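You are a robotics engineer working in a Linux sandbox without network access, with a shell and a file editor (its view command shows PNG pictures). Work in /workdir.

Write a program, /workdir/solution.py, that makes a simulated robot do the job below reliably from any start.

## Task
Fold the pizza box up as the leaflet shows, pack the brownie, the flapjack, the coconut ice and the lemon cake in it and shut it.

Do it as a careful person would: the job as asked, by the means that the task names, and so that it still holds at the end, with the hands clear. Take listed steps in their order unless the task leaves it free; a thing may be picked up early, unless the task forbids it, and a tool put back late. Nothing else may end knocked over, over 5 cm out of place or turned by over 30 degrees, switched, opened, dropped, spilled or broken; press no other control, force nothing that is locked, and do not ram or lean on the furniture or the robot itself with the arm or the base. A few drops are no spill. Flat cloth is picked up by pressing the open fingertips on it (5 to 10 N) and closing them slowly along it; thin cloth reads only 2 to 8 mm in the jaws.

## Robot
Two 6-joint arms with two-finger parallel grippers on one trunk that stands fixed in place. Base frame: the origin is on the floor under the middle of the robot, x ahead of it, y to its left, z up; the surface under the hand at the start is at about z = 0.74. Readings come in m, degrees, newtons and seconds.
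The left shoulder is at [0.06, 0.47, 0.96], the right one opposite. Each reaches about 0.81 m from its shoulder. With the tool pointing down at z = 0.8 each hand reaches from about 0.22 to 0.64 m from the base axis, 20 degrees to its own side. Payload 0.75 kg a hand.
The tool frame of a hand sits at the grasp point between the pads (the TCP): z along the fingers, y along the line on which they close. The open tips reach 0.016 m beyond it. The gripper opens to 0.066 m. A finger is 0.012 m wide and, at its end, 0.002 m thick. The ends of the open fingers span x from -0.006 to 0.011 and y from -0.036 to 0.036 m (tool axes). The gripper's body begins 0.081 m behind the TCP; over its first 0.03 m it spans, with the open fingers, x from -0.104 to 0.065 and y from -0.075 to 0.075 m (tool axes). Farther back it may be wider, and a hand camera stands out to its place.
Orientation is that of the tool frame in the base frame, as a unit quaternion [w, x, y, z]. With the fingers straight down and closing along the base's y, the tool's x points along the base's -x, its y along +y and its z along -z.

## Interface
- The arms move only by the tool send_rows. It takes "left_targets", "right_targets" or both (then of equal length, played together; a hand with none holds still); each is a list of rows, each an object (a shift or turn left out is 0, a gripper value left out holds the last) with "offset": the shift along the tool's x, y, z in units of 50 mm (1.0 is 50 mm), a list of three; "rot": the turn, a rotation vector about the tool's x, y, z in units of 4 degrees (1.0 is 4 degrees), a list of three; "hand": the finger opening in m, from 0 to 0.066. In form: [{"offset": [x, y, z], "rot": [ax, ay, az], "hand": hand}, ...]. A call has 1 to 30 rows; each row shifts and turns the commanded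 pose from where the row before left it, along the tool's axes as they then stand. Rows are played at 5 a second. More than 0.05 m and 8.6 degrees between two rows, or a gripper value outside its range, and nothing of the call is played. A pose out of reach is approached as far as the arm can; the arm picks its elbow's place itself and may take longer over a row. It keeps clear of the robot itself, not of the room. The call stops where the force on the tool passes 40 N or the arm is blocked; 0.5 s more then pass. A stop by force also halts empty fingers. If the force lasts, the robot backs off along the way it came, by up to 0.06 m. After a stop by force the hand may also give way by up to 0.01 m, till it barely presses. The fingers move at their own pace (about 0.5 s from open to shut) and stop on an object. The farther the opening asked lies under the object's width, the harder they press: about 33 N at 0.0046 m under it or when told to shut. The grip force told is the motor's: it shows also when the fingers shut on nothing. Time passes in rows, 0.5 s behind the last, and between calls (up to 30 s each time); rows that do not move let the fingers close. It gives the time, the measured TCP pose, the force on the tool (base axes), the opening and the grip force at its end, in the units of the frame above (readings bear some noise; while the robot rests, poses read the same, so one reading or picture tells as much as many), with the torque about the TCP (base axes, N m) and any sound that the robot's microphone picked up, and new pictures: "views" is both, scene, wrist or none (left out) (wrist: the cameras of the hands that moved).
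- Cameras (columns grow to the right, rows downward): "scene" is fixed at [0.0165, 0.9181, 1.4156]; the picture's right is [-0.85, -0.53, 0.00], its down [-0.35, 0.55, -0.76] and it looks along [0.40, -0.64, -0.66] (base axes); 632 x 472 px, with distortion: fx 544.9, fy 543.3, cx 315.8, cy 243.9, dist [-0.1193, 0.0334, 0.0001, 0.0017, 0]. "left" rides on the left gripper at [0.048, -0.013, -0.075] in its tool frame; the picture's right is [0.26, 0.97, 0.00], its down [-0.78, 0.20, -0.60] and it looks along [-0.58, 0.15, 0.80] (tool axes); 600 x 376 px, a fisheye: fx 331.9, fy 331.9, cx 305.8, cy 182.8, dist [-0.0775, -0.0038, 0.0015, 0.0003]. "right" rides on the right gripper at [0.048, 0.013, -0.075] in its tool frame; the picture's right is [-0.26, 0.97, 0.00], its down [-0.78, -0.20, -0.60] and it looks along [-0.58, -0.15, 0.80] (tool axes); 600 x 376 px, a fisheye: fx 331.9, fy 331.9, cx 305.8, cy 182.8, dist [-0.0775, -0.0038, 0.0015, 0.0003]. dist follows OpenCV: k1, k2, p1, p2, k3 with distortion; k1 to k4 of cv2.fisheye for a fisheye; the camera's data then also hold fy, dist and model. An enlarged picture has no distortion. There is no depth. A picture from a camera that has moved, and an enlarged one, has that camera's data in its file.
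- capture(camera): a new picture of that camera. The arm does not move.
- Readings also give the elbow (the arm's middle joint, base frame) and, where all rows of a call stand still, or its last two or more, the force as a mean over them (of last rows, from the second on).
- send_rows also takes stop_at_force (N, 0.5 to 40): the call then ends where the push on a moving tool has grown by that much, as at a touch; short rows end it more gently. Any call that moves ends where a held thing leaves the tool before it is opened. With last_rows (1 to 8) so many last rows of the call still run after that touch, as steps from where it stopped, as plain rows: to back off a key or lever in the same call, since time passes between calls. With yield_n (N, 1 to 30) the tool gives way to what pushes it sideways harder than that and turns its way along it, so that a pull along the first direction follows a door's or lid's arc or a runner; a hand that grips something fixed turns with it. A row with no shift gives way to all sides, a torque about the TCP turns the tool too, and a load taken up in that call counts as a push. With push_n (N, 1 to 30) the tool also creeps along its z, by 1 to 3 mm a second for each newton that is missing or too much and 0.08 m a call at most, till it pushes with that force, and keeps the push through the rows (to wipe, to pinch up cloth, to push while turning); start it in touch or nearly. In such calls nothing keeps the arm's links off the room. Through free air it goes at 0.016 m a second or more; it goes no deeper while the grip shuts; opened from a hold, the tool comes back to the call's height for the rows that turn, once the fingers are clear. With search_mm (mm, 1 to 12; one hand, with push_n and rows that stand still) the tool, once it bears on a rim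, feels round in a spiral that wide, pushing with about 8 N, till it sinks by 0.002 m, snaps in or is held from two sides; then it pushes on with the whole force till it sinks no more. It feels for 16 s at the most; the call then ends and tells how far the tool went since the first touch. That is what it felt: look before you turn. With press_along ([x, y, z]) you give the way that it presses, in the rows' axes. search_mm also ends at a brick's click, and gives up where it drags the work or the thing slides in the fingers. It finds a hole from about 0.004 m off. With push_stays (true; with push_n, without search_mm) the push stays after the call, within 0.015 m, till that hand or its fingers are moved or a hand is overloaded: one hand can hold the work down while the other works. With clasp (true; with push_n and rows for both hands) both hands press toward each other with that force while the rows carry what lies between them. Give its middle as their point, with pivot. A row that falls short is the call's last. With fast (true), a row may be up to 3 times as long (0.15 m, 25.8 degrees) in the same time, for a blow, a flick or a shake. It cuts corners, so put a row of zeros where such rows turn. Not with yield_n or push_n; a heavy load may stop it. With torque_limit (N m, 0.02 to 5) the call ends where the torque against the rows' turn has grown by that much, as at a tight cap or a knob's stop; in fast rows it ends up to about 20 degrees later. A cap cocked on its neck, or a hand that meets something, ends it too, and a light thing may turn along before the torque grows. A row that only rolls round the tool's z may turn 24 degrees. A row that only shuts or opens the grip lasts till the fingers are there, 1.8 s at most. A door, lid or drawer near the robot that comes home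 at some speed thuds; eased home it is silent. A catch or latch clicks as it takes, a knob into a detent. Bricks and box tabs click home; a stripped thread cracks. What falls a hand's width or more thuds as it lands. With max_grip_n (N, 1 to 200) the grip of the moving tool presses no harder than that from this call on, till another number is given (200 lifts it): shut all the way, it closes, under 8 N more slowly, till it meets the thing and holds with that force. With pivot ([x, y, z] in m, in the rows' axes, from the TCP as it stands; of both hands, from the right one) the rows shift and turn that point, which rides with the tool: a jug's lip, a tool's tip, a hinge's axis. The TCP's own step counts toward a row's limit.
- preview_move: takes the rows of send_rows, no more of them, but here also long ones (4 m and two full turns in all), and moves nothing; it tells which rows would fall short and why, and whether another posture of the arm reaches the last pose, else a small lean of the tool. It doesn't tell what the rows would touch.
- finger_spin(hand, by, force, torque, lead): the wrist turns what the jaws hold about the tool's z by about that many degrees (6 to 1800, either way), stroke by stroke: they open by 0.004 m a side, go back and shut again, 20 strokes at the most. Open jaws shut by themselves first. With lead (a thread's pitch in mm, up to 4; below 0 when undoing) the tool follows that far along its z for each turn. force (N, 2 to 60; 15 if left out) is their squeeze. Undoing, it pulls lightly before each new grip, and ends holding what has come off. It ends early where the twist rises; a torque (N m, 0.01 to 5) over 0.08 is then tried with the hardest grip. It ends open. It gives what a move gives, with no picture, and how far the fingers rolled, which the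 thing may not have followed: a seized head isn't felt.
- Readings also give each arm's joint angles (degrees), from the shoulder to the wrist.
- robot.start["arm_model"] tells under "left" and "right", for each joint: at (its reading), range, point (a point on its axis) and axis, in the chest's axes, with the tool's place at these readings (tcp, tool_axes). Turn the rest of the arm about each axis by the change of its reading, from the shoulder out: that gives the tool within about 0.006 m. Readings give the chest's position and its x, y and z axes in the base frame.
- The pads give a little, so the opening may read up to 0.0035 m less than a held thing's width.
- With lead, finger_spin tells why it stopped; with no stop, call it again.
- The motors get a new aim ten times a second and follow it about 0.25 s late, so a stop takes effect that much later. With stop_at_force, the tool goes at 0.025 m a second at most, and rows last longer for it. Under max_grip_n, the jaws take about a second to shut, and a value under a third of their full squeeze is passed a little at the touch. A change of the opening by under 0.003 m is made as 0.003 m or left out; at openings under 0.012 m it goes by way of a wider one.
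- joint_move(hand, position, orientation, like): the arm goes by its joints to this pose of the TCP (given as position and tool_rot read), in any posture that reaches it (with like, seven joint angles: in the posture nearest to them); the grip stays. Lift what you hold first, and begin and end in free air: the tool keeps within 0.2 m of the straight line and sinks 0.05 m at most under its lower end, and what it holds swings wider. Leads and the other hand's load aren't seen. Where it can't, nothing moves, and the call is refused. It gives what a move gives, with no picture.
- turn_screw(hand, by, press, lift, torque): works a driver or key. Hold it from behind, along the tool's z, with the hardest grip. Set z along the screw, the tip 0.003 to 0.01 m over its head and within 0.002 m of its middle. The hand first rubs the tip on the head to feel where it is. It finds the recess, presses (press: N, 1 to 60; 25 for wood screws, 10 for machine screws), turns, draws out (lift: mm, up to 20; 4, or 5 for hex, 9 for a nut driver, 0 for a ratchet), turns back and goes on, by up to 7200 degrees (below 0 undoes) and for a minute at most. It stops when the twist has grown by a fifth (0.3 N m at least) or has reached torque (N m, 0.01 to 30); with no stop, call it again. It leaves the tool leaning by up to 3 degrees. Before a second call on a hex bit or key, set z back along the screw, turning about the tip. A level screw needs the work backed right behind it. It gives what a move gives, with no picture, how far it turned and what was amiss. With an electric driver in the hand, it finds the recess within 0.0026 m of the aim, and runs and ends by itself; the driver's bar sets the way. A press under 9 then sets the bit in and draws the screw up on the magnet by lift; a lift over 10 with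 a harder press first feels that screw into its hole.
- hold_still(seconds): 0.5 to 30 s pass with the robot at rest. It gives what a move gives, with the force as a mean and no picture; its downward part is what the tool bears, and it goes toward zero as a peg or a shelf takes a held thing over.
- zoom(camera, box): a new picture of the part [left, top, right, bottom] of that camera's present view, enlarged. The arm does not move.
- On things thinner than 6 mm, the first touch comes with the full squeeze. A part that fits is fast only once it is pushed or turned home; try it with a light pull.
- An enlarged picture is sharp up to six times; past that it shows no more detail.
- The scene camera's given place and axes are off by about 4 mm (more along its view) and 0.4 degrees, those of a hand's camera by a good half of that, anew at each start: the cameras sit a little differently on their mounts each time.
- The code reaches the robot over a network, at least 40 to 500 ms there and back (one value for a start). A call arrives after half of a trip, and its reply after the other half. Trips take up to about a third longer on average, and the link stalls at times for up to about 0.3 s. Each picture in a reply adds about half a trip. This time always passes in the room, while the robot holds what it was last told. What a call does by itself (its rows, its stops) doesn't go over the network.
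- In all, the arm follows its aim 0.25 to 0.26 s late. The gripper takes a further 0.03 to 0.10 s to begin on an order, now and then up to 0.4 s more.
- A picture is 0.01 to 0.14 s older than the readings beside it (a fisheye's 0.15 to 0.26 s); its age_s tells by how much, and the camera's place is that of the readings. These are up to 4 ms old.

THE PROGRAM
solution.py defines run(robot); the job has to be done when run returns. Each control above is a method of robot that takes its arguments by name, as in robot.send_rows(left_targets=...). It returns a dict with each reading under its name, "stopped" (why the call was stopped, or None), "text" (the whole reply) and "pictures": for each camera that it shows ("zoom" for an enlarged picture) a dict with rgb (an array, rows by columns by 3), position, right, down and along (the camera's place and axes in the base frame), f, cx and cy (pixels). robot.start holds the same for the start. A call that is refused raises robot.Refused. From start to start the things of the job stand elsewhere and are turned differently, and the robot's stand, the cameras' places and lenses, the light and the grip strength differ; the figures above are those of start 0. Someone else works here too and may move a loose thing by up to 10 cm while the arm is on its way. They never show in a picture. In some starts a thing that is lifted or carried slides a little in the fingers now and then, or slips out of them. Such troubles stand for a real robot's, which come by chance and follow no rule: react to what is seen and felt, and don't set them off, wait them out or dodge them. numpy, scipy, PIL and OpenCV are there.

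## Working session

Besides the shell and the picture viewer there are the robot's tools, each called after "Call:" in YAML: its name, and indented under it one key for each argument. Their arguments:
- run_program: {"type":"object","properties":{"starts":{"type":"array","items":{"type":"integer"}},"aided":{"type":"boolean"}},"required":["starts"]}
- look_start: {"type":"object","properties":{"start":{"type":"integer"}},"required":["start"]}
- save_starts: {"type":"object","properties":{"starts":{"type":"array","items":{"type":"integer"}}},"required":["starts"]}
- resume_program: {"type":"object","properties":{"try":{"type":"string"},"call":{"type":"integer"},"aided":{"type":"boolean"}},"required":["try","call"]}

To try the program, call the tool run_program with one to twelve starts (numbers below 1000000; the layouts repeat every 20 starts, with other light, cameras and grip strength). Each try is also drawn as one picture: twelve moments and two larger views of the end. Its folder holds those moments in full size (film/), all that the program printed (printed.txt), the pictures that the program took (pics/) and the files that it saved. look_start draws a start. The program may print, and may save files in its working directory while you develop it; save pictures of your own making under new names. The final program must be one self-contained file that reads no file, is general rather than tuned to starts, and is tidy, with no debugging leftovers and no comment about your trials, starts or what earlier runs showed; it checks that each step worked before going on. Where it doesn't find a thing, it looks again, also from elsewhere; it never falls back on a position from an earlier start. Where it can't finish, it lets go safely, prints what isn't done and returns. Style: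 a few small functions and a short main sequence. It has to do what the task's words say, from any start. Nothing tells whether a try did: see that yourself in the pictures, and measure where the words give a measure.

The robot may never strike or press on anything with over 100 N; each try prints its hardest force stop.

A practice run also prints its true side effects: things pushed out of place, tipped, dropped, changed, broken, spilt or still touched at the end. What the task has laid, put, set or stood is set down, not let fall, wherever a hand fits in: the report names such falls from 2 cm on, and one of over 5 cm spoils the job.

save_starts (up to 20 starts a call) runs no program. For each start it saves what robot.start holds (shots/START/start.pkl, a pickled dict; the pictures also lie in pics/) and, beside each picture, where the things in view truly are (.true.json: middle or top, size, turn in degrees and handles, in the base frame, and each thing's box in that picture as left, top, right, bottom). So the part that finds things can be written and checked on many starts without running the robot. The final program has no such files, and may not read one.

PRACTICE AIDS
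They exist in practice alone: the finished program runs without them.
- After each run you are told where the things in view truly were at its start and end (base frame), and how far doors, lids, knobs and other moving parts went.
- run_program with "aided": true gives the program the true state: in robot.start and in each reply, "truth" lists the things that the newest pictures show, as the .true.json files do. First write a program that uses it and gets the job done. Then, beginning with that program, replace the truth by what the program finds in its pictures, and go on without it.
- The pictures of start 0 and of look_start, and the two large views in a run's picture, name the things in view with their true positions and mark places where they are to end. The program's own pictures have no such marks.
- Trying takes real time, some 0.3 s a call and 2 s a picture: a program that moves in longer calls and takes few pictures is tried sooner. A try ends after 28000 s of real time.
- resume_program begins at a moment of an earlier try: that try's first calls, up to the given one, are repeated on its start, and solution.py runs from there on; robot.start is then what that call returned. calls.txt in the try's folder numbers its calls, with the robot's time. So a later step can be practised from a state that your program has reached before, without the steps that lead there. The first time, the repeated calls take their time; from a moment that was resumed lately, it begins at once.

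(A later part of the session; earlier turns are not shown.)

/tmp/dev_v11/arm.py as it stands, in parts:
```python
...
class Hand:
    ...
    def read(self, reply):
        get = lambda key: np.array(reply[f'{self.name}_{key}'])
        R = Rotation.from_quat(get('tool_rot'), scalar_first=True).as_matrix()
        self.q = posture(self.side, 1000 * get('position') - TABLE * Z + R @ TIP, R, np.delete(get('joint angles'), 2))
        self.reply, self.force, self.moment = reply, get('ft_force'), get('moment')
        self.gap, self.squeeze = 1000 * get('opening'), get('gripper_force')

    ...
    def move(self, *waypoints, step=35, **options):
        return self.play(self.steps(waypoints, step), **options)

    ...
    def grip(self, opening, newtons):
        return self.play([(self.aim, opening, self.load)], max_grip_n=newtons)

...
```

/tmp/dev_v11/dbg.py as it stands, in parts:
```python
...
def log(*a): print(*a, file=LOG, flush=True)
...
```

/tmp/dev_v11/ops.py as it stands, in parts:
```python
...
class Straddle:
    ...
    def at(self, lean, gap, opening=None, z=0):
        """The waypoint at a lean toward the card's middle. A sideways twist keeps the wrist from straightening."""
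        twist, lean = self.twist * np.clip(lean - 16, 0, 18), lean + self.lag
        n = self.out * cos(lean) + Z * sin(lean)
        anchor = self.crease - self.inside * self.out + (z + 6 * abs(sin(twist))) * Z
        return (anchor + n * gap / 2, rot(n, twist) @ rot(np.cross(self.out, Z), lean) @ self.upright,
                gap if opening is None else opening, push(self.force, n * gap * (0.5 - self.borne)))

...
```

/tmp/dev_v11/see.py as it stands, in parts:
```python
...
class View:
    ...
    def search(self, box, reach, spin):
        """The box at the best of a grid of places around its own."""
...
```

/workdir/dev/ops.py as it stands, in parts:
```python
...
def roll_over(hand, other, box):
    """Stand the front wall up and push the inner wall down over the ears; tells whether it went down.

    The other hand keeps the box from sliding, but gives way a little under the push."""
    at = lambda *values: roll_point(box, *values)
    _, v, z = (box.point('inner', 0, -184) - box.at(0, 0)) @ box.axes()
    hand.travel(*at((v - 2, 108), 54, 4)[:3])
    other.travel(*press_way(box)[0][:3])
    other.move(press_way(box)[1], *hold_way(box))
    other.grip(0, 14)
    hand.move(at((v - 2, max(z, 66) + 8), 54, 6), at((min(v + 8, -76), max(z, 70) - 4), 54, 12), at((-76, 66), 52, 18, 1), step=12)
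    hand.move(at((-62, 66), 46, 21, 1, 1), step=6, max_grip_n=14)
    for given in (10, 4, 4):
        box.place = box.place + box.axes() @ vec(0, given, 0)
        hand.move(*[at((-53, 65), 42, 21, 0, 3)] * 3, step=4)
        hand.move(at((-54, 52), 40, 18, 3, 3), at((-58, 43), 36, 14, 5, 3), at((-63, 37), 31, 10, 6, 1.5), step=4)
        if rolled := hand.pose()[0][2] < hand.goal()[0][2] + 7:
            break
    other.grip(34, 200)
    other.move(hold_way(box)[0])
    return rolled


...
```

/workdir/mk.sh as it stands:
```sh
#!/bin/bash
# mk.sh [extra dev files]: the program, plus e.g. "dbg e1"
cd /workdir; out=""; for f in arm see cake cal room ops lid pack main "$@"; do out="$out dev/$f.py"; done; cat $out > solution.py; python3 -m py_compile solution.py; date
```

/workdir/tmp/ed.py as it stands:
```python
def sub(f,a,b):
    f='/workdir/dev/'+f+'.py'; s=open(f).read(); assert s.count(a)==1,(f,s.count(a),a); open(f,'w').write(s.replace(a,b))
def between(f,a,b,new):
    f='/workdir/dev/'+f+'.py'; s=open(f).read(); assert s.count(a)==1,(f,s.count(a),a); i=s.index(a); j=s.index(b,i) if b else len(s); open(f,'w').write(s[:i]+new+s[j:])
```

```bash
cd /workdir && sed -n 590,700p runs/072_start174/log.txt | cut -c1-170; echo; awk '/^--- lock_front/,/^--- fold_lid/' runs/072_start165/log.txt | cut -c1-170
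```

```text
l#528 @349,93,2 e0,2,-1 F2,-1,15 M55,1 a5,0 g59.7/2
l#529 @349,93,2 e0,5,-1 F1,0,16 M57,4 a5,0 g54.0/2 F=36
l#530 @350,97,4 e0,3,-1 F4,0,17 M57,4 a6,0 g49.3/1 F=46
l#531 @351,100,7 e0,3,-1 F1,-4,17 M43,-2 a0,0 g43.8/0 F=59
l#532 @351,103,9 e0,4,-1 F0,-5,21 M45,1 a4,0 g37.0/0 I=85 nf=85 F=73 ff=88
l#533 @352,107,10 e0,2,-1 F0,-6,18 M12,-18 a1,0 g33.6/4 I=80 nf=88 F=84 ff=96
  STOP 534 stopped in row 2 (left hand): the held thing left the tool; the commanded pose is now the 
l#536 @352,109,11 e-1,2,-1 F-6,3,29 M27,1 a4,4 g29.8/0 I=72 NS=78 F=88 ff=91 [371,208,-11]
l#536 @352,109,11 e-1,2,-1 F-6,3,29 M27,1 a4,4 g29.8/0
  reached 86 from 36
l#538 @352,110,10 e0,0,0 F-3,6,20 M43,20 a-1,6 g30.7/0 [372,207,-11]
l#539 @349,91,4 e0,1,-1 F-3,4,13 M40,2 a-1,6 g65.7/0 I=75 nf=81 F=48 ff=79 [372,208,-11]
l#540 @350,99,108 e1,-4,2 F-1,0,-2 M1,0 a0,-2 g65.5/0
l#541 @351,101,125 e1,-1,1 F0,0,-2 M-2,-1 a1,-1 g65.5/0
l#542 @351,101,125 e1,-1,1 F0,-1,-2 M-4,0 a0,-1 g65.5/0
  seen 543 [372,208,-11] e-1,-1,1 n112,0 F=48 T=9(-9) I=75(+8) NS=78 nf=81 nb=97(-5) FS=77 ff=79 fb=97
CKPT fold_front 543 t862
--- lock_front
l#544 @275,184,125 e2,-1,1 F1,-2,-1 M0,3 a3,-3 g65.5/0
l#545 @275,184,125 e1,1,0 F2,-2,0 M4,4 a3,-3 g65.5/0
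  seen 546 [372,208,-11] e0,0,1 n191,0 F=48 T=9(-9) I=75(+8) NS=78 nf=81 nb=97(-5) FS=77 ff=79 fb=97
  carry 340,174,24
l#547 @280,225,119 e-1,0,0 F2,-1,0 M1,-3 a1,-1 g33.6/0
l#548 @280,225,79 e-1,2,1 F0,-1,1 M1,0 a2,-2 g33.6/0
l#549 @280,225,29 e0,0,1 F0,0,1 M6,2 a1,0 g33.6/0
l#550 @280,225,29 e0,1,0 F0,0,2 M-5,-1 a2,0 g1.9/29 nf=86 NS=90 [364,208,-11]
l#551 @255,136,29 e2,0,0 F-1,2,2 M2,-11 a1,-1 g1.9/29 [335,170,23]
l#552 @255,136,29 e2,-1,-1 F0,2,0 M-3,-1 a1,-1 g21.9/0 nf=81 NS=83
l#553 @255,136,79 e1,-3,-1 F0,1,-2 M-2,-3 a3,-2 g21.9/0
l#554 @274,101,125 e1,0,0 F-1,2,0 M0,-1 a2,-1 g66.0/0
l#555 @274,101,125 e1,0,0 F0,2,0 M-4,3 a2,-2 g66.0/0
  seen 556 [335,170,23] e2,-1,0 n223,15 F=46 T=9(-9) I=75(+7) NS=83 nf=81 nb=97(-5) FS=77 ff=79 fb=97
  room 17 34 
l#557 @439,66,117 e-1,4,0 F-3,5,0 M-1,2 a1,1 g54.0/0
l#558 @439,66,106 e1,2,-2 F0,0,2 M7,2 a1,0 g54.0/0
r#559 @360,-60,118 e-4,5,3 F-2,-3,2 M-3,-1 a3,-5 g0.0/23
r#560 @249,140,36 e0,3,3 F-3,-5,1 M-4,0 a0,-2 g34.0/0
r#561 @249,140,36 e1,5,3 F-1,-3,1 M7,-3 a3,-4 g2.2/15 [336,170,23]
l#562 @425,98,58 e0,0,3 F2,-2,0 M-2,0 a0,-1 g50.8/0 I=94 F=56
l#563 @418,114,58 e0,-3,4 F4,-6,1 M-13,-6 a-5,-3 g45.3/0 nf=83 NS=82 F=58 ff=85 [329,175,25]
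l#564 @410,133,57 e0,-5,10 F2,-6,6 M-22,-7 a-8,-8 g42.4/0 I=90 nf=87 F=79 FS=78 ff=110
l#565 @412,127,34 e4,-13,25 F1,-5,19 M-7,16 a-21,-18 g31.6/2 I=93 T=11 nf=85 F=68 ff=93
l#566 @408,136,57 e1,-6,10 F-1,-2,9 M-27,-2 a-7,-3 g42.1/0 nf=88 F=81 FS=83 ff=111
l#567 @410,131,34 e5,-14,25 F2,-6,18 M-33,-1 a-25,-23 g31.0/1 T=13 nf=86 F=71 ff=88
l#568 @406,140,57 e0,-5,10 F-2,0,12 M-30,0 a-8,-7 g42.4/0 I=90 nf=105 F=85 FS=81
l#569 @409,135,34 e4,-13,26 F1,-6,16 M-26,2 a-25,-20 g30.7/0 I=93 nf=87 F=75
r#570 @249,140,36 e-5,8,2 F1,2,1 M-1,2 a7,-5 g34.3/0
r#571 @245,123,114 e1,1,8 F3,4,0 M9,-2 a6,-4 g34.3/0
l#572 @409,135,34 e0,-1,5 F0,-1,2 M-6,-1 a-5,-3 g66.0/0 I=98 T=10 nf=81 F=28 ff=79 [314,207,25]
l#573 @409,135,129 e-1,1,-1 F0,0,-1 M-4,-5 a2,1 g66.0/0 I=93 F=36 [310,211,25]
r#574 @280,-410,210 e-3,2,3 F2,1,0 M3,-2 a3,-4 g66.0/0
l#575 @263,113,125 e0,-1,-1 F2,-3,-2 M3,0 a2,0 g66.0/0
l#576 @263,113,125 e-1,-1,-1 F1,-2,-1 M2,3 a1,0 g66.0/0
  seen 577 [310,211,25] e3,-6,1 n178,7 F=36(+13) T=10(-4) I=93 NS=82 nf=81 nb=97(-5) FS=80 ff=79 fb=97
  room 4 11 
l#578 @416,112,115 e2,3,2 F-2,2,0 M-5,1 a2,0 g54.0/0
l#579 @416,112,106 e2,3,1 F0,0,1 M5,1 a3,1 g54.0/0
r#580 @346,-23,118 e0,0,1 F-2,-4,1 M-4,4 a5,-3 g0.0/21
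r#581 @227,172,36 e0,2,3 F-1,-4,0 M-1,0 a2,-1 g34.0/0
r#582 @227,172,36 e2,3,3 F-1,-3,1 M6,-3 a0,-4 g2.2/15 [311,211,25]
l#583 @404,137,58 e1,1,0 F-2,3,1 M-7,-1 a2,1 g51.0/0 I=99 F=50
l#584 @397,152,58 e1,-1,3 F4,-4,0 M-10,-5 a-3,-3 g46.2/0 F=53 [306,214,26]
l#585 @387,171,57 e2,-2,9 F3,-6,6 M-15,-2 a-4,-8 g43.3/0 I=96 nf=87 F=73 ff=106
l#586 @390,166,34 e6,-9,24 F0,-2,24 M15,31 a-16,-18 g31.0/2 T=12 nf=85 F=64 ff=89 [306,214,27]
l#587 @386,175,57 e3,-5,8 F0,-2,10 M-33,-4 a-7,-10 g40.6/0 nf=104 F=75 FS=83 ff=101 [305,214,27]
l#588 @388,170,34 e7,-12,23 F1,-4,23 M-11,16 a-26,-24 g31.2/2 I=98 nf=88 F=64 ff=85
l#589 @384,178,57 e3,-5,9 F-1,-2,10 M-33,-2 a-7,-9 g40.6/0 I=94 nf=106 NS=83 F=79 ff=98
l#590 @386,173,34 e7,-13,24 F1,-5,22 M-38,1 a-26,-24 g30.9/1 I=96 nf=85 F=67 ff=85 [305,215,27]
r#591 @227,172,36 e-2,5,3 F1,1,0 M-5,0 a1,-3 g34.3/0
r#592 @223,155,114 e3,0,5 F2,7,-1 M9,-1 a1,-4 g34.3/0
l#593 @386,173,34 e3,-2,8 F2,-3,4 M-13,-2 a-9,-5 g66.0/0 I=104 nf=82 NS=88 F=32 FS=80 ff=79 [294,237,27 tilt1]
l#594 @386,173,129 e3,-1,-2 F0,0,-1 M-1,1 a1,0 g66.0/0 I=93 T=10 F=37 [295,237,27]
r#595 @280,-410,210 e-1,5,4 F1,0,0 M6,0 a1,-3 g66.0/0
l#596 @242,146,125 e2,1,1 F1,-2,-1 M4,2 a3,0 g66.0/0
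l#597 @242,146,125 e1,2,0 F1,-3,0 M8,0 a2,0 g66.0/0
  seen 598 [295,237,27] e1,-2,1 n170,8 F=37(+4) T=10(-5) I=93 NS=87(-5) nf=82 nb=97(-4) FS=80 ff=79 fb=97
  carry 340,174,24
l#599 @377,278,115 e-2,1,-2 F-1,0,1 M-8,-2 a2,5 g34.0/0
l#600 @377,278,80 e-2,1,0 F1,-1,0 M-3,3 a1,2 g34.0/0
l#601 @377,278,30 e0,1,1 F1,0,0 M4,2 a2,1 g34.0/0
l#602 @377,278,30 e-1,0,0 F-3,-2,8 M-3,16 a-1,2 g1.9/29 NS=85 FS=87 ff=83 [297,237,28]
l#603 @424,211,30 e0,2,0 F-2,2,3 M15,11 a1,0 g1.9/29 NS=83 FS=89 ff=85 [342,178,23]
l#604 @424,211,30 e0,1,-1 F-1,1,1 M-3,0 a2,2 g21.9/0 FS=80 ff=79
l#605 @424,211,80 e1,0,-1 F-1,1,-2 M-3,-3 a0,1 g21.9/0
l#606 @274,101,125 e0,1,0 F1,-3,-1 M2,0 a1,3 g65.5/0
l#607 @274,101,125 e0,1,0 F0,-2,-1 M0,-1 a1,3 g65.5/0
  seen 608 [342,178,23] e2,-1,1 n203,20 F=37 T=10(-4) I=93(+5) NS=83 nf=81 nb=97(-4) FS=80 ff=79 fb=97
  room 16 34 
l#609 @448,73,110 e2,5,-1 F-3,4,1 M-5,4 a3,0 g53.6/0
l#610 @448,73,106 e3,4,-2 F1,-1,1 M2,-1 a2,-1 g53.6/0
r#611 @370,-51,118 e-1,2,4 F-2,-3,-1 M-2,5 a5,0 g0.0/23
r#612 @257,147,36 e1,0,4 F-1,-5,0 M-5,1 a1,-3 g34.0/0
r#613 @257,147,36 e2,3,4 F1,2,0 M-11,0 a5,-4 g2.2/14 [343,181,24]
l#614 @433,107,58 e0,2,-1 F4,-4,-1 M-5,-3 a3,1 g53.6/0 F=48
l#615 @426,123,58 e0,-2,3 F5,-6,2 M-15,-6 a-5,-3 g46.0/0 I=96 NS=82 F=55 ff=82 [337,185,25]
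l#616 @417,142,57 e1,-4,9 F2,-6,6 M-21,0 a-6,-8 g43.0/0 I=94 nf=87 F=75 ff=109 [336,185,25]
l#617 @420,137,34 e5,-11,24 F2,-5,18 M-9,14 a-23,-22 g31.6/1 T=12 nf=85 F=66 FS=82 ff=88
l#618 @416,145,57 e1,-4,9 F-2,-1,9 M-32,-6 a-10,-7 g41.5/0 nf=103 F=79 ff=100
l#619 @418,140,34 e5,-13,24 F2,-6,18 M-30,1 a-28,-24 g30.6/1 nf=85 F=67 ff=85
l#620 @414,149,57 e1,-4,9 F-2,0,11 M-29,-2 a-7,-4 g40.5/0 I=92 nf=107 NS=83 F=84 ff=88
l#621 @416,144,34 e5,-11,25 F1,-7,20 M-48,-4 a-25,-18 g31.0/0 I=95 nf=86 F=73
r#622 @257,147,36 e-3,4,3 F0,-1,0 M3,-3 a5,-3 g34.3/0 ff=87
r#623 @253,130,114 e2,3,4 F1,5,-2 M6,-4 a6,-3 g34.3/0
l#624 @416,144,34 e1,1,6 F1,0,2 M-9,0 a-8,-5 g66.0/0 I=100 T=10 nf=81 F=27 FS=80 ff=79 [321,215,26]
l#625 @416,144,129 e1,1,-1 F0,0,-1 M0,-3 a-1,2 g66.0/0 I=93 F=36 [318,219,26]
r#626 @280,-410,210 e1,-2,2 F2,1,0 M0,-4 a1,-2 g66.0/0
l#627 @271,120,125 e1,-1,-2 F2,-2,-1 M2,-2 a2,2 g66.0/0
l#628 @271,120,125 e0,0,-3 F2,-1,-1 M4,2 a1,1 g66.0/0
  seen 629 [318,219,26] e2,-7,1 n180,10 F=36(+12) T=10(-5) I=93 NS=83 nf=81 nb=97(-4) FS=80 ff=79 fb=97
  carry 340,174,24
l#630 @403,254,115 e-2,2,-2 F-1,0,0 M-2,2 a3,4 g34.0/0

--- lock_front
l#508 @257,205,125 e0,3,2 F2,-2,0 M-3,-2 a0,-6 g65.9/0
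l#509 @257,205,125 e-1,4,2 F2,-1,0 M1,4 a1,-3 g65.9/0
  seen 510 [342,249,-1] e7,-4,0 n199,0 F=53 T=2 I=71 NS=77 nf=81 nb=97(-5) FS=77 ff=80 fb=97
  carry 340,174,32
l#511 @255,246,125 e0,1,0 F2,-3,-1 M5,-1 a0,-3 g34.0/0
l#512 @255,246,79 e0,2,1 F0,0,0 M1,3 a0,-4 g34.0/0
l#513 @255,246,29 e-1,0,1 F1,-1,1 M2,4 a-1,-2 g34.0/0
l#514 @255,246,29 e-1,1,-1 F1,0,5 M16,-11 a1,-2 g2.0/33 nf=86 NS=89 [335,247,-1]
l#515 @260,124,29 e0,3,0 F0,4,3 M23,8 a1,-2 g1.8/33 [329,175,32]
l#516 @260,124,29 e0,2,-1 F-2,3,1 M-1,-1 a3,0 g21.8/0 nf=81 NS=81
l#517 @260,124,79 e-2,1,-1 F1,0,-2 M-5,-3 a0,-2 g21.8/0
l#518 @285,92,125 e-1,1,-2 F-1,2,0 M3,3 a1,-1 g65.9/0
l#519 @285,92,125 e-1,1,-2 F-1,2,0 M1,4 a0,-1 g65.9/0
  seen 520 [329,175,32] e7,-6,0 n154,0 F=52 T=2 I=71 NS=81 nf=81 nb=97(-5) FS=77 ff=80 fb=97
  room 18 25 
l#521 @451,83,124 e-1,4,-2 F-3,4,0 M-3,1 a1,-1 g54.0/0
l#522 @451,83,106 e0,3,-1 F1,-2,1 M-2,3 a0,-2 g54.0/0
r#523 @392,-54,118 e-2,-1,0 F-2,-3,0 M-6,-1 a-3,2 g0.0/24
r#524 @253,127,36 e-1,-1,-1 F-2,-5,1 M-1,2 a-5,0 g33.7/0
r#525 @253,127,36 e-1,1,0 F-2,-5,2 M14,3 a0,0 g2.2/15 [327,173,32]
l#526 @433,111,58 e0,2,0 F0,-1,2 M-3,4 a1,-4 g51.0/0 F=68 I=98 nf=85 ff=91
l#527 @424,126,58 e-1,2,0 F5,-5,0 M-2,0 a1,0 g46.2/0 F=74 I=96 ff=93 [325,175,32]
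l#528 @413,143,57 e0,1,0 F5,-7,0 M-3,3 a0,-3 g43.5/1 F=88 I=86 nf=89 ff=91 [319,179,35]
l#529 @416,139,34 e0,3,20 F-6,5,22 M34,43 a0,-4 g37.9/12 I=99 ff=89 FS=79 [321,179,34]
l#530 @411,147,57 e0,4,-3 F-3,3,-1 M-7,-5 a6,1 g41.4/1 T=4 F=90 I=106 NS=85 FS=81 [318,183,37 tilt5]
l#531 @414,142,34 e-1,5,6 F0,2,12 M13,13 a2,-1 g33.5/12 T=9 I=112 NS=82 [317,181,36]
r#532 @253,127,36 e-5,4,0 F0,1,0 M-4,1 a1,-1 g33.5/0 I=114
r#533 @254,106,114 e-2,1,0 F2,5,0 M-1,0 a-1,-2 g33.5/0 FS=83
l#534 @419,134,20 e4,2,18 F-3,4,19 M31,25 a-3,-11 g27.6/11 T=19 I=117 NS=84 [325,174,35]
l#535 @419,134,20 e5,1,17 F0,2,13 M23,12 a-11,-13 g24.4/17 T=23 I=119 FS=85
l#536 @419,134,19 e5,0,17 F-4,5,23 M15,17 a-12,-10 g21.4/16 T=28 I=120
l#537 @419,134,19 e6,-1,7 F1,0,10 M-2,3 a-12,-11 g18.8/5 T=38 I=123 NS=87 FS=87 [325,173,35]
l#538 @419,134,19 e7,-2,5 F1,-1,8 M-18,6 a-12,-12 g14.8/18 T=44 [325,175,34]
l#539 @419,134,19 e5,-2,3 F2,-2,5 M-6,8 a-10,-11 g10.4/16 T=52 [323,178,33]
l#540 @419,134,19 e5,-2,3 F3,-2,6 M-4,7 a-10,-11 g9.2/8 T=57 I=121 [323,179,33]
r#541 @313,73,148 e-1,-1,-2 F-2,-6,0 M1,7 a0,3 g0.0/26
r#542 @313,73,148 e0,-1,-2 F-2,-6,0 M4,-1 a-1,2 g0.0/25 T=59
  seen 543 [323,179,33] e7,-4,0 n92,0 F=90 T=59 I=120 NS=88 nf=90 nb=97(-5) FS=88 ff=90 fb=97
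r#544 @327,73,66 e-2,-1,1 F0,0,1 M-1,4 a-2,-1 g0.0/26 [322,179,33]
r#545 @327,73,66 e-2,0,-1 F-2,-6,0 M6,1 a-3,-1 g0.0/26
r#546 @327,73,66 e-1,0,-1 F-2,-5,0 M3,-4 a-4,0 g0.0/26
r#547 @327,73,56 e-1,0,3 F-2,-3,15 M-15,6 a-4,0 g0.0/26 I=119 [322,180,33]
r#548 @327,73,56 e-1,0,3 F-4,-4,23 M-10,-3 a-2,-1 g0.0/25 T=63 I=117
r#549 @327,73,56 e-1,0,3 F-2,-5,24 M2,-14 a0,-1 g0.0/26 T=66 I=114
r#550 @327,73,56 e-1,0,2 F-3,-1,30 M-8,-10 a0,-1 g0.0/26 T=72 I=108
  HEARD 551 ['heard: click, click']
r#551 @327,73,56 e-1,1,1 F-1,0,29 M5,-17 a0,0 g0.0/26 T=80 I=101 NS=89 FS=89 [322,180,34] heard: click, click
r#552 @389,-48,118 e3,1,3 F2,4,0 M1,0 a-1,1 g0.0/26
l#553 @419,134,19 e2,2,-3 F0,-1,2 M1,0 a-2,-4 g65.9/0 T=78
l#554 @419,134,114 e1,4,0 F0,1,-2 M-7,2 a1,-3 g65.9/0
r#555 @280,-410,210 e1,0,2 F3,2,0 M0,-2 a1,-2 g65.9/0
l#556 @276,92,125 e-1,0,0 F2,-4,-1 M1,-1 a-2,-3 g65.9/0
l#557 @276,92,125 e0,1,0 F1,-3,0 M0,7 a-1,-3 g65.9/0
  seen 558 [322,180,34] e5,-4,-1 n186,1 F=90 T=78 I=101 NS=89 nf=90 nb=97(-5) FS=89 ff=90 fb=97
CKPT lock_front 558 t1069
--- fold_lid
```

```bash
cd /workdir && cat tmp/v2.py; cat tmp/viz.py; ls runs/072_start174/ runs/072_start174/film | head -40; sed -n 354,530p runs/072_start174/log.txt | grep -n "T=" | cut -c1-150 | head -20
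```

```text
exec(open('/workdir/tmp/lib.py').read())
def show(tag):
    run,n,c=tag.split(':'); v,t,s=loadview(f'/workdir/runs/{run}_start{n}/view{int(c):04d}.pkl'); b=made(Box,{'outcomes':[],'finished':{},**s['box']})
    fits=[]; old=View.agreement
    def ag(box): r=old(v,box); fits.append((box,r)); return r
    v.agreement=ag; ok=v.follow(b,*((0,0) if s['name']=='right' else ())); seen,n=fits[-1]
    im=np.clip(v.rgb,0,255)[...,::-1].astype('u1').copy()
    _,p,away=seen.outline(v.eye); i,o=(v.sample(v.kind,v.project(p+k*away),0) for k in (-3,3))
    for (x,y),a,b_ in zip(v.project(p),i,o):
        col=(0,255,0) if a>0 and b_<0 else (0,0,255) if a<0 else (255,0,255) if b_>0 else (255,255,255)
        cv2.circle(im,(int(round(x)),int(round(y))),1 if col[1] else 2,col,-1)
    cv2.putText(im,f'{tag} {ok} {ints(n)}',(5,370),0,.6,(0,255,255),2); return im
tags=sys.argv[1:]
if not tags or tags[0].isdigit():
    R=[r for r in pickle.load(open('/workdir/tmp/v1.pkl','rb')) if not r['ok']]
    tags=[r['tag'] for r in R[int(tags[0])::max(1,len(R)//12)]][:12]
sheet([show(t) for t in tags],4,size=(450,282))
import numpy as np,cv2,json,glob
HALF=[(0,-198),(30,-198),(32,-201),(64,-201),(66,-198),(82,-198),(84.5,-149.3),(84.5,-142.6),(88.5,-142.6),(88.5,-97),(86.5,-91.6),(86.5,-88.3),(90,-88.3),(90,-147.5),(126,-147.5),(136.5,-127),(136.5,-88.3),(138,-88.3),(138,88.3),(136.5,88.3),(136.5,127),(126,147.5),(90,147.5),(90,88.3),(87,88.3),(87,143),(83,143),(83,150),(91,151.5),(99,156),(108,166),(117,179),(126,196),(126,293),(83,309),(83,316),(78,316),(66.5,358.5),(0,358.5)]
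OUT=np.array(HALF+[(-u,v) for u,v in HALF[::-1]])/1000
def project(p,P):
    d=np.asarray(P)-p['position'];x=d@np.array(p['right']);y=d@np.array(p['down']);z=d@np.array(p['along'])
    k=p.get('dist');m=p.get('model')
    if m=='fisheye':
        r=np.hypot(x,y)+1e-12;t=np.arctan2(r,z);t2=t*t;s=t*(1+t2*(k[0]+t2*(k[1]+t2*(k[2]+t2*k[3]))))/r;a,b=x*s,y*s
    else:
        a,b=x/z,y/z
        if m=='radial':
            r2=a*a+b*b;s=1+r2*(k[0]+r2*(k[1]+r2*k[4]))
            a,b=a*s+2*k[2]*a*b+k[3]*(r2+2*a*a),b*s+k[2]*(r2+2*b*b)+2*k[3]*a*b
    return np.stack([a*p['f']+p['cx'],b*p.get('fy',p['f'])+p['cy']],-1)
def load(fn):
    p=json.load(open(fn.replace('.png','.json')));p={k:(np.array(v) if isinstance(v,list) else v) for k,v in p.items()};p['rgb']=cv2.imread(fn)[:,:,::-1].copy();return p
def dense(poly,step=0.003):
    out=[]
    for a,b in zip(poly[:-1],poly[1:]):
        n=max(1,int(np.linalg.norm(b-a)/step));out+=[a+(b-a)*i/n for i in range(n)]
    return np.array(out)
def world(uv,c,yaw,z=0.743):
    a=np.radians(yaw);return np.stack([c[0]+np.cos(a)*uv[:,0]-np.sin(a)*uv[:,1],c[1]+np.sin(a)*uv[:,0]+np.cos(a)*uv[:,1],np.full(len(uv),z)],-1)
def overlay(p,P,col=(0,0,255),im=None):
    im=p['rgb'][:,:,::-1].copy() if im is None else im
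    for x,y in project(p,P):
        if 0<=x<im.shape[1] and 0<=y<im.shape[0]: im[int(y+.5)%im.shape[0],int(x+.5)%im.shape[1]]=col
    return im
def sheet(ims,cols=3,fn='/workdir/tmp/a.png',size=None):
    h=max(i.shape[0] for i in ims);w=max(i.shape[1] for i in ims)
    if size: w,h=size;ims=[cv2.resize(i,None,fx=min(w/i.shape[1],h/i.shape[0]),fy=min(w/i.shape[1],h/i.shape[0]),interpolation=cv2.INTER_AREA) for i in ims]
    rows=(len(ims)+cols-1)//cols;S=np.zeros((rows*h,cols*w,3),'u1')
    for k,i in enumerate(ims): i=i[:h,:w];S[k//cols*h:k//cols*h+i.shape[0],k%cols*w:k%cols*w+i.shape[1]]=i
    cv2.imwrite(fn,S)
runs/072_start174/:
calls.txt
ck_fold_ears.pkl
ck_fold_front.pkl
ck_fold_lid.pkl
ck_fold_sides.pkl
ck_survey.pkl
data.pkl
film
film.png
log.txt
pics
printed.txt
solution.py
view0007.pkl
view0010.pkl
view0013.pkl
view0016.pkl
view0019.pkl
view0022.pkl
view0025.pkl
view0028.pkl
view0031.pkl
view0034.pkl
view0038.pkl
view0041.pkl
view0044.pkl
view0047.pkl
view0051.pkl
view0054.pkl
view0058.pkl
view0061.pkl
view0064.pkl
view0069.pkl
view0102.pkl
view0105.pkl
view0124.pkl
view0147.pkl
view0150.pkl
view0180.pkl
36:l#351 @345,-6,2 e0,1,-1 F-3,-10,28 M84,3 a-2,-2 g60.1/14 T=2
39:l#354 @345,-6,6 e0,1,-1 F0,-15,28 M73,14 a1,-3 g59.8/17 I=5 T=5
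40:l#355 @345,-5,8 e0,1,-1 F-1,-15,28 M66,5 a0,-1 g59.5/16 I=8 T=7
41:l#356 @345,-5,11 e0,2,-1 F0,-14,28 M60,11 a4,-1 g59.2/15 I=11 T=10 [367,161,-8]
42:l#357 @345,-4,13 e0,2,-1 F-2,-14,27 M53,4 a2,0 g58.8/16 I=14 T=13 [368,161,-8]
46:l#360 @346,-1,18 e0,1,-1 F0,1,7 M18,-2 a2,3 g52.6/3 I=28 T=10 [368,164,-8]
47:l#361 @345,-9,4 e0,-1,-1 F0,0,8 M20,-4 a-4,1 g65.5/0 I=10 T=0
62:l#375 @344,1,4 e1,1,-1 F2,-2,14 M30,-13 a0,0 g61.3/8 I=14 T=2
63:l#376 @344,2,7 e1,1,-1 F3,-6,17 M49,3 a0,1 g60.7/7 I=19 T=5
64:l#377 @345,3,11 e1,1,-1 F2,-8,18 M47,9 a4,1 g60.1/4 I=24 T=8 [367,166,-9]
65:l#378 @345,5,15 e0,1,-1 F1,-8,16 M32,10 a0,0 g57.1/8 I=30 T=11 [368,167,-9]
68:l#381 @346,13,20 e0,-2,-1 F-1,-4,20 M19,-9 a0,-6 g49.2/3 I=49 T=8 [368,171,-9]
71:l#383 @344,-1,4 e-4,0,-1 F-2,2,10 M27,3 a-1,4 g65.4/0 I=23 T=0 [368,173,-9]
84:l#395 @344,15,7 e2,-1,-1 F1,-4,20 M57,-2 a-1,1 g55.9/8 I=34 T=4
85:l#396 @344,16,10 e2,-1,-1 F-1,-3,23 M62,3 a5,5 g54.6/4 I=41 T=6
86:l#397 @344,18,13 e2,0,-1 F0,-4,23 M50,-4 a1,6 g52.8/4 I=48 T=8
87:l#398 @344,20,15 e2,-1,-1 F0,-6,21 M19,8 a-3,4 g48.9/8 I=59 T=7
90:l#402 @345,25,18 e0,3,-1 F2,-9,18 M1,29 a1,2 g40.2/2 I=69 T=2 [369,189,-9]
94:l#404 @343,9,4 e1,1,-1 F-1,3,13 M42,4 a-2,0 g66.0/0 I=40 T=-0 [369,189,-9]
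106:l#415 @346,37,4 e0,1,-1 F2,-3,17 M53,-1 a5,2 g50.1/0 I=49 T=3
```

View /workdir/runs/072_start174/film.png

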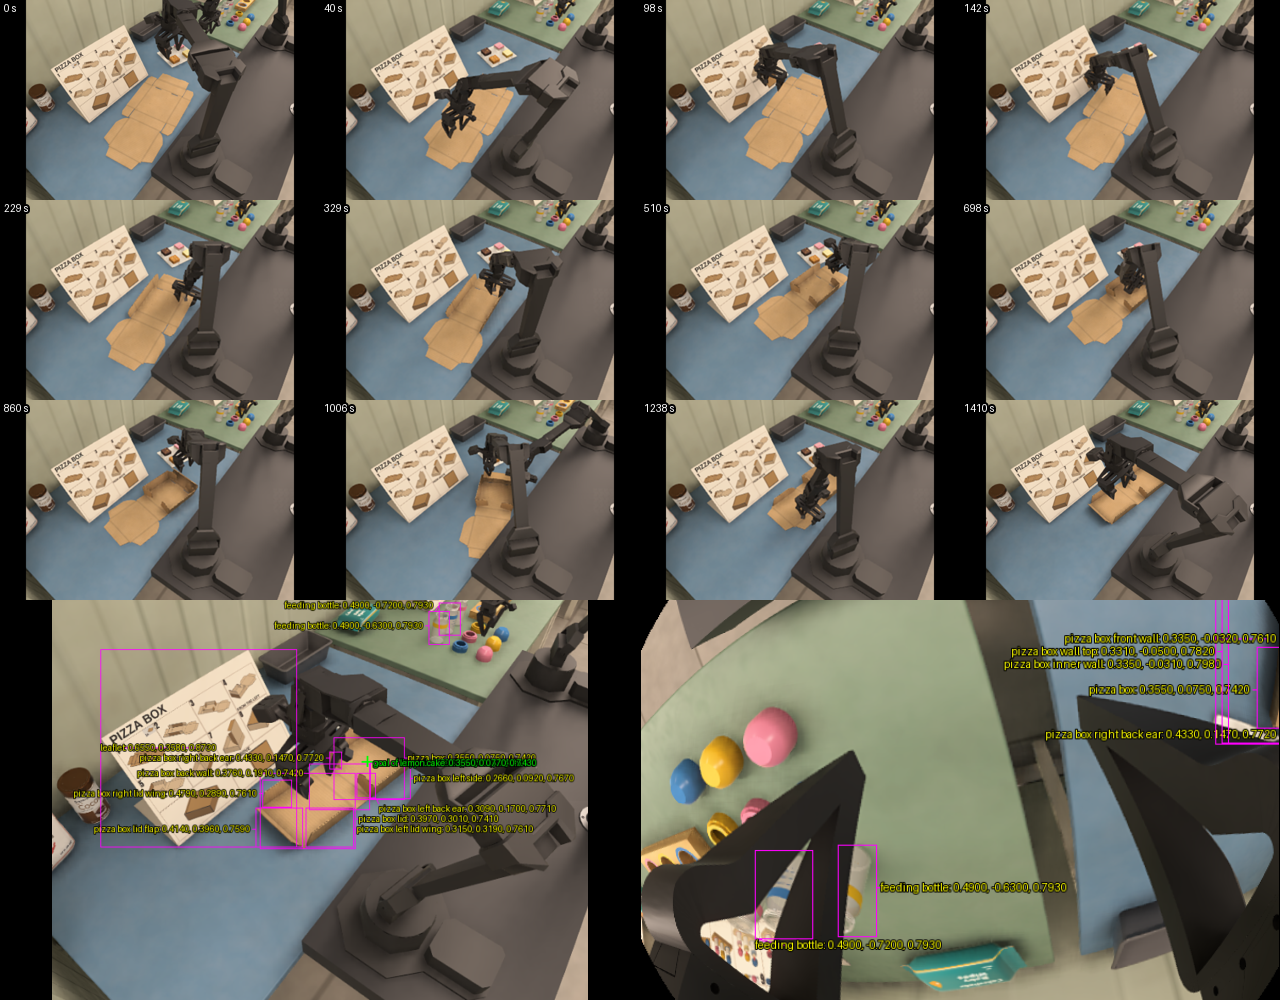

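```bash
cd /workdir && python3 - <<'E'
import glob,re
for f in sorted(glob.glob('runs/06[89]_start*/log.txt')+glob.glob('runs/07*_start*/log.txt')):
    s=open(f).read()
    if '--- lock_front' not in s: continue
    pre=s.split('--- lock_front')[0]
    s=s.split('--- lock_front')[1].split('--- fold_lid')[0]
    m=re.findall(r'seen \d+ \S+ (\S+) \S+ (.*)\n  room',s)
    if not m: continue
    g=lambda k:(re.search(r'\b'+k+r'=(\S+)',m[0][1]) or [0,'-'])[1]
    L=[l for l in s.split('\n') if l.startswith('l#')]
    i=[k for k,l in enumerate(L) if 'g54' in l or 'g53' in l]
    rows=re.findall(r'l#\d+ @\S+?,(5[678]|34) e(\S+)',s)[:5]
    r=re.findall(r'reached (\d+)',pre.split('-- inner')[1].split('-- front')[0]) if '-- inner' in pre else ['']
    print(f[5:17],'inner r'+r[-1],'F',g('F'),'T',g('T'),'I',g('I'),m[0][0],'|',' '.join(e.split(',')[2] for z,e in rows),'| tries',s.count('room '),'TROUBLE' in s)
E
sed -n 454,500p runs/072_start174/log.txt | cut -c1-150
```

```text
068_start0/l inner r163 F 46 T 2 I 76 e1,1,0 | 2 -1 0 19 -2 | tries 5 True
068_start1/l inner r131 F 52 T 2 I 76(+6) e6,-6,-1 | 1 1 1 21 -2 | tries 5 True
068_start10/ inner r125 F 50(+4) T 2 I 75 e4,-2,0 | -3 -1 0 15 -2 | tries 2 False
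068_start13/ inner r137 F 53 T 1 I 71(+7) e-5,2,1 | -2 -1 -1 17 -2 | tries 3 False
068_start15/ inner r147 F 47 T - I 76 e8,-2,0 | 5 0 0 20 -1 | tries 5 True
068_start16/ inner r149 F 51 T - I 75 e-4,-3,0 | -3 -1 -1 16 -3 | tries 1 False
068_start17/ inner r161 F 49(+7) T - I 83(-5) e3,-3,1 | 0 -1 -1 18 -3 | tries 3 False
068_start19/ inner r130 F 51(+6) T - I 82(-5) e10,-5,0 | 0 -1 0 19 -2 | tries 3 False
068_start2/l inner r140 F 53 T 2 I 74(+6) e8,-6,0 | -1 0 1 21 -2 | tries 3 False
068_start5/l inner r145 F 53(+10) T 1 I 81 e9,-10,0 | 0 -2 -3 19 -5 | tries 3 False
068_start7/l inner r130 F 53 T 2 I 74(+25) e4,-3,0 | -1 -2 -2 15 -3 | tries 2 False
068_start8/l inner r136 F 50(+4) T - I 83 e5,-4,1 | -1 1 2 16 -2 | tries 5 True
069_start100 inner r139 F 53 T 2 I 74 e2,1,0 | -2 1 3 21 0 | tries 1 False
069_start101 inner r136 F 52 T 2 I 82 e6,-5,-1 | -1 -1 -1 14 -2 | tries 1 False
069_start104 inner r130 F 53 T 2 I 72 e6,-7,-1 | -1 -1 0 17 -2 | tries 1 False
069_start106 inner r135 F 49 T - I 78(+4) e2,-2,0 | 3 1 0 22 -4 | tries 2 False
069_start108 inner r132 F 52 T 2 I 76(+4) e4,-3,1 | -3 -3 -2 5 | tries 1 False
069_start109 inner r130 F 53 T 1 I 78(+4) e5,-2,0 | 0 -1 -1 15 -3 | tries 1 False
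069_start111 inner r136 F 52 T 2 I 73(+5) e0,1,1 | -1 -1 -1 18 -4 | tries 1 False
069_start112 inner r130 F 53 T 2 I 73(+4) e4,-1,0 | -1 1 3 25 -3 | tries 1 False
069_start114 inner r147 F 54 T 2 I 72(+4) e2,0,1 | -2 -2 0 19 -2 | tries 1 False
069_start115 inner r138 F 50 T - I 81(+4) e10,-1,0 | -1 1 4 22 -1 | tries 2 False
070_start103 inner r134 F 53 T 2 I 80(+4) e2,1,1 | 1 0 0 22 -2 | tries 2 False
070_start118 inner r143 F 53 T 2 I 74(+5) e0,-2,1 | -2 0 1 17 -2 | tries 1 False
070_start122 inner r130 F 53 T 2 I 70 e8,-7,0 | 0 0 0 26 -1 | tries 2 False
070_start125 inner r135 F 51 T 2 I 81 e6,-6,0 | -2 -1 -1 16 -4 | tries 1 False
070_start127 inner r134 F 54 T 2 I 75(+4) e7,-1,0 | -2 -2 -1 9 -3 | tries 5 False
070_start130 inner r134 F 53 T 2 I 72(+4) e2,1,0 | 1 0 3 22 -2 | tries 1 False
070_start132 inner r170 F 47 T 7(-7) I 76(+26) e1,-2,0 | -2 -1 -1 19 -4 | tries 2 False
070_start133 inner r134 F 52 T 2 I 76(+4) e-5,3,1 | -3 -2 -1 10 -3 | tries 1 False
070_start135 inner r150 F 52 T - I 72 e8,-1,0 | 2 -1 -1 21 -4 | tries 1 False
070_start136 inner r164 F 54 T 3 I 77(+7) e-4,-2,0 | -1 -2 -2 6 | tries 1 False
070_start137 inner r155 F 52 T 2 I 85 e2,0,0 | 0 -2 -3 16 -4 | tries 1 False
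070_start139 inner r157 F 50 T - I 83 e10,-3,1 | -3 -2 -2 14 -4 | tries 1 False
071_start140 inner r173 F 49 T 10(-10) I 76(+9) e1,0,1 | -1 -1 3 19 -3 | tries 1 False
071_start141 inner r129 F 52 T 2 I 72(+5) e5,-6,-1 | -2 -2 -1 14 -3 | tries 1 False
071_start144 inner r137 F 53 T 2 I 80 e7,-6,-1 | -2 -1 -1 10 -2 | tries 1 False
071_start145 inner r167 F 53 T 4(-4) I 76(+5) e6,-5,0 | 0 0 4 21 -3 | tries 1 False
071_start146 inner r130 F 48 T - I 80(+4) e1,-1,0 | -1 -2 -1 16 -5 | tries 1 False
071_start147 inner r130 F 52 T 2 I 76(+4) e5,0,0 | -3 -1 0 8 -2 | tries 1 False
071_start148 inner r153 F 51 T - I 73 e4,-4,0 | -1 -3 -2 3 | tries 1 False
071_start149 inner r155 F 53 T 2 I 76(+4) e5,-4,0 | 2 0 0 17 -3 | tries 1 False
071_start151 inner r173 F 44 T 10(-10) I 76(+28) e-1,0,0 | 0 3 10 26 9 | tries 3 False
071_start154 inner r169 F 51 T 6(-6) I 76(+25) e1,-3,1 | -2 -2 1 22 -4 | tries 1 False
071_start156 inner r130 F 51 T - I 76(+5) e-3,-2,1 | 6 0 0 21 -2 | tries 1 False
071_start159 inner r143 F 49 T - I 81 e9,-4,0 | 3 0 -1 23 -4 | tries 1 False
072_start160 inner r172 F 52 T 10(-10) I 82(+11) e0,1,0 | -1 1 3 20 -2 | tries 1 False
072_start161 inner r130 F 51 T - I 82 e6,-7,-1 | -1 -1 0 18 -2 | tries 1 False
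072_start162 inner r132 F 53 T 1 I 84 e9,-6,-1 | 0 2 3 21 0 | tries 1 False
072_start163 inner r130 F 48 T 1 I 82 e3,2,1 | -1 -2 -2 17 -4 | tries 1 False
072_start165 inner r144 F 52 T 2 I 71 e7,-6,0 | 0 0 0 20 -3 | tries 1 False
072_start166 inner r173 F 48 T 9(-9) I 77(+10) e0,-3,-1 | -5 -3 -2 15 -4 | tries 1 False
072_start172 inner r130 F 53 T 1 I 73 e3,0,0 | 0 -1 -1 22 -1 | tries 1 False
072_start174 inner r173 F 46 T 9(-9) I 75(+7) e2,-1,0 | 3 4 10 25 10 | tries 5 True
072_start175 inner r172 F 50 T 8(-8) I 81(+10) e9,0,0 | 1 0 3 21 -1 | tries 1 False
072_start177 inner r129 F 52 T 1 I 74(+4) e4,-1,0 | -2 -2 -2 12 -4 | tries 1 False
072_start178 inner r144 F 50 T - I 80 e1,-1,0 | -2 -1 0 18 -4 | tries 1 False
072_start179 inner r140 F 53 T 2 I 74(+4) e10,-3,0 | -2 -1 -1 19 -2 | tries 1 False
l#410 @345,31,44 e-3,3,-4 F0,0,1 M5,0 a1,-1 g66.0/0
l#411 @345,31,44 e-1,-1,0 F-2,2,0 M1,6 a7,2 g66.0/0
l#412 @345,31,2 e0,0,-1 F0,-2,13 M45,8 a4,1 g65.8/0
l#413 @345,33,2 e0,1,-1 F2,-4,13 M41,1 a4,2 g59.8/0
l#414 @345,33,2 e1,3,-1 F0,1,14 M43,-3 a5,4 g55.0/2
l#415 @346,37,4 e0,1,-1 F2,-3,17 M53,-1 a5,2 g50.1/0 I=49 T=3
l#416 @346,40,6 e0,1,-1 F2,-6,17 M45,-3 a2,0 g44.5/0 I=60 T=6
l#417 @347,44,8 e0,2,-2 F0,-4,22 M42,-2 a8,4 g37.6/0 I=72 T=9
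l#418 @347,48,10 e0,1,-2 F1,-4,22 M35,0 a6,2 g29.8/0 I=86 T=11
l#419 @348,52,10 e1,2,-2 F-1,-4,22 M18,3 a2,3 g22.1/0 I=100
l#420 @349,55,9 e1,1,-2 F-3,-1,29 M5,2 a-2,4 g15.8/0 I=122
  STOP 421 stopped in row 2 (left hand): the held thing left the tool; the commanded pose is now the 
l#423 @349,58,8 e1,4,-1 F2,-9,18 M-33,16 a2,2 g10.3/0 I=144 T=5 [369,192,-9]
l#423 @349,58,8 e1,4,-1 F2,-9,18 M-33,16 a2,2 g10.3/0
  reached 119 from 38
l#424 @349,60,6 e0,2,1 F1,-1,11 M-8,4 a0,1 g11.5/0 I=140 [368,192,-9]
l#425 @345,31,4 e0,1,-1 F-2,2,11 M32,-3 a-1,1 g66.0/0 I=79 T=1 [369,192,-9]
l#426 @345,31,108 e0,0,0 F0,1,-2 M-3,-1 a1,-2 g66.0/0
l#427 @359,120,125 e0,1,-1 F1,-3,0 M2,3 a0,-1 g66.0/0
l#428 @359,120,125 e-1,2,-2 F2,-3,-1 M1,6 a1,-2 g66.0/0
  seen 429 [369,192,-9] e0,0,0 n86,0 T=1 I=79 NS=83 nf=81 nb=98(-5) FS=80 ff=79 fb=98
  room 20 32 [0,0]
l#430 @349,58,113 e0,1,-4 F-2,2,0 M2,0 a3,1 g66.0/0
l#431 @349,58,64 e1,1,-2 F0,1,1 M0,7 a0,-1 g66.0/0
l#432 @349,58,64 e0,1,-2 F0,2,0 M-3,2 a4,0 g66.0/0
l#433 @349,58,2 e0,1,-1 F2,-1,18 M70,7 a3,-1 g66.0/0
l#434 @349,60,2 e0,2,-1 F2,-3,12 M43,-1 a1,0 g60.1/0
l#435 @349,60,2 e0,5,-1 F1,-2,14 M52,1 a4,2 g54.9/1
l#436 @350,64,4 e0,4,-1 F2,-2,17 M51,-1 a3,3 g49.8/0 I=83
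l#437 @350,66,7 e0,3,-1 F2,-4,19 M47,-6 a1,2 g45.9/2 I=102 T=6
l#438 @350,69,9 e0,3,-1 F1,-6,20 M39,7 a3,-2 g41.5/0 I=118
l#439 @351,72,11 e0,3,-2 F0,-5,20 M25,5 a1,1 g35.1/0 I=131
l#440 @352,76,11 e0,3,-2 F1,-5,20 M11,13 a2,0 g27.9/0 I=142
l#441 @352,81,11 e1,3,-2 F0,-2,26 M2,4 a5,0 g20.1/0 I=152 T=8
l#442 @353,84,10 e1,3,-2 F-1,-2,26 M-11,7 a3,2 g13.0/0 I=155 T=13
l#443 @353,87,8 e1,3,-3 F1,-3,24 M-31,8 a-2,2 g6.1/0 T=22
  reached 173 from 80
l#445 @353,88,5 e1,2,0 F0,-1,13 M-23,8 a-4,7 g6.7/0
l#446 @349,58,4 e1,0,-1 F-1,2,12 M31,1 a-4,0 g65.8/0 I=92 T=10 FS=78
l#447 @349,58,108 e-2,-1,-1 F1,0,-1 M-5,3 a-1,2 g65.8/0
l#448 @359,123,125 e1,0,-3 F2,-3,0 M0,4 a-1,1 g65.8/0
l#449 @359,123,125 e1,0,-3 F1,-3,0 M3,2 a-1,3 g65.8/0
  seen 450 [369,192,-9] e1,-1,0 n98,1 T=10(-10) I=92(+9) NS=82 nf=81 nb=98(-5) FS=78 ff=79 fb=98
-- front
l#451 @354,91,125 e-4,-2,-3 F-3,3,0 M2,-2 a1,-1 g65.8/0
l#452 @354,91,125 e-3,-3,-3 F-2,3,1 M2,-3 a1,-1 g65.8/0
  seen 453 [369,192,-9] e0,-1,0 n131,0 T=10(-10) I=92(+11) NS=82 nf=81 nb=98(-5) FS=78 ff=79 fb=98
```

```bash
cd /workdir/tmp && cat > e.py <<'E'
from ed import *
sub('ops','''at((min(v + 8, -76), max(z, 70) - 4), 54, 12), at((-76, 66), 52, 18, 1), step=12)
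    hand.move(at((-62, 66), 46, 21, 1, 1), step=6, max_grip_n=14)''','''at((min(v + 8, -76), max(z, 70) - 4), 54, 12), at((-76, 57), 54, 18, 1), step=12)
    hand.move(at((-62, 61), 46, 21, 1, 1), step=6, max_grip_n=14)''')
sub('ops','''            break
    other.grip(34, 200)''','''            break
    else:
        hand.move(at((-53, 80), 42, 21))
    other.grip(34, 200)''')
E
python3 e.py; cd ..; echo "072 fold_front lock_front" > dev/resume.txt; ./mk.sh dbg e1; grep CKPT runs/071_start151/log.txt runs/072_start1{60,66,65,75,62,79}/log.txt | grep fold_front
```

```text
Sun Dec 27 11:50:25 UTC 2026
runs/071_start151/log.txt:CKPT fold_front 535 t931
runs/072_start160/log.txt:CKPT fold_front 609 t1071
runs/072_start166/log.txt:CKPT fold_front 537 t1011
runs/072_start165/log.txt:CKPT fold_front 507 t974
runs/072_start175/log.txt:CKPT fold_front 571 t1085
runs/072_start162/log.txt:CKPT fold_front 547 t1010
runs/072_start179/log.txt:CKPT fold_front 541 t926
```

Call:
resume_program:
  try: "072_start174"
  call: 543
  aided: true

```text
start 174: the program ran to its end; ended at 947 s after 56 calls; force stops 0; side effects: none; picture: runs/073_start174/film.png
truly, at the start (base frame, m): pizza box middle [0.38, 0.279, 0.741], turned 8.0 degrees; brownie middle [0.574, -0.059, 0.759], turned -20.0 degrees; pizza box inside top [0.38, 0.281, 0.743], turned 8.0 degrees; flapjack middle [0.493, -0.029, 0.759], turned -19.0 degrees; coconut ice middle [0.54, -0.153, 0.759], turned -16.0 degrees; lemon cake middle [0.459, -0.123, 0.759], turned -20.0 degrees; square cake slab middle [0.516, -0.091, 0.744], turned -20.0 degrees; pizza box inner wall middle [0.405, 0.106, 0.741], turned to 0.0 degrees (shut 90.0, open 0.0); pizza box wall top middle [0.401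, 0.135, 0.741], turned to -0.0 degrees (shut 90.0, open 0.0); pizza box left front ear middle [0.286, 0.147, 0.741], turned to -0.0 degrees (shut 90.0, open 0.0); pizza box left side middle [0.269, 0.263, 0.741], turned to 0.0 degrees (shut 90.0, open 0.0); pizza box front wall middle [0.397, 0.163, 0.741], turned to -0.0 degrees (shut 90.0, open 0.0); pizza box back wall middle [0.364, 0.395, 0.741], turned to -0.0 degrees (shut 90.0, open 0.0); pizza box left back ear middle [0.253, 0.379, 0.741], turned to 0.0 degrees (shut 90.0, open 0.0); pizza box right side middle [0.491, 0.295, 0.741], turned to 0.0 degrees (shut 90.0, open 0.0); pizza box right front ear middle [0.508, 0.179, 0.741], turned to -0.0 degrees (shut 90.0, open 0.0)
truly, at the end (base frame, m): pizza box middle [0.328, 0.176, 0.741], turned 26.0 degrees; brownie middle [0.574, -0.059, 0.759], turned -20.0 degrees; pizza box inside top [0.328, 0.177, 0.743], turned 26.0 degrees; lemon cake middle [0.459, -0.123, 0.759], turned -20.0 degrees; pizza box right lid wing middle [0.32, 0.43, 0.742], turned to 0.1 degrees (shut 90.0, open 0.0); pizza box lid middle [0.229, 0.382, 0.741], turned to -0.0 degrees (shut 90.0, open 0.0); pizza box right back ear middle [0.345, 0.277, 0.768], turned to 97.1 degrees (shut 90.0, open 0.0); pizza box lid flap middle [0.183, 0.479, 0.742], turned to 0.0 degrees (shut 90.0, open 0.0); pizza box back wall middle [0.278, 0.281, 0.741], turned to 0.0 degrees (shut 90.0, open 0.0); pizza box left back ear middle [0.239, 0.227, 0.768], turned to 97.2 degrees (shut 90.0, open 0.0); pizza box left lid wing middle [0.136, 0.341, 0.742], turned to 0.1 degrees (shut 90.0, open 0.0); pizza box right side middle [0.407, 0.213, 0.767], turned to 88.8 degrees (shut 90.0, open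 0.0); feeding bottle middle [0.49, -0.63, 0.793], turned -90.0 degrees; pizza box left side middle [0.25, 0.138, 0.767], turned to 88.8 degrees (shut 90.0, open 0.0); pizza box wall top middle [0.367, 0.096, 0.793], turned to 77.8 degrees (shut 90.0, open 0.0); pizza box inner wall middle [0.365, 0.099, 0.769], turned to 101.2 degrees (shut 90.0, open 0.0)
truly, parts that move: pizza box inner wall turns from 90 (shut) to 0 (open) degrees: 0 at the start, -0.1 to 154.7 on the way, 101.2 at the end; pizza box wall top turns from 90 (shut) to 0 (open) degrees: -0 at the start, -0.5 to 79.5 on the way, 77.8 at the end; pizza box left front ear turns from 90 (shut) to 0 (open) degrees: -0 at the start, -9.1 to 142.4 on the way, 89.6 at the end; pizza box left side turns from 90 (shut) to 0 (open) degrees: 0 at the start, 0 to 139 on the way, 88.8 at the end; pizza box front wall turns from 90 (shut) to 0 (open) degrees: -0 at the start, -3 to 90.5 on the way, 89.6 at the end; pizza box back wall turns from 90 (shut) to 0 (open) degrees: -0 at the start, -0.8 to 0.3 on the way, 0 at the end; pizza box left back ear turns from 90 (shut) to 0 (open) degrees: 0 at the start, -9.1 to 164.4 on the way, 97.2 at the end; pizza box right side turns from 90 (shut) to 0 (open) degrees: 0 at the start, 0 to 134.8 on the way, 88.8 at the end
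```

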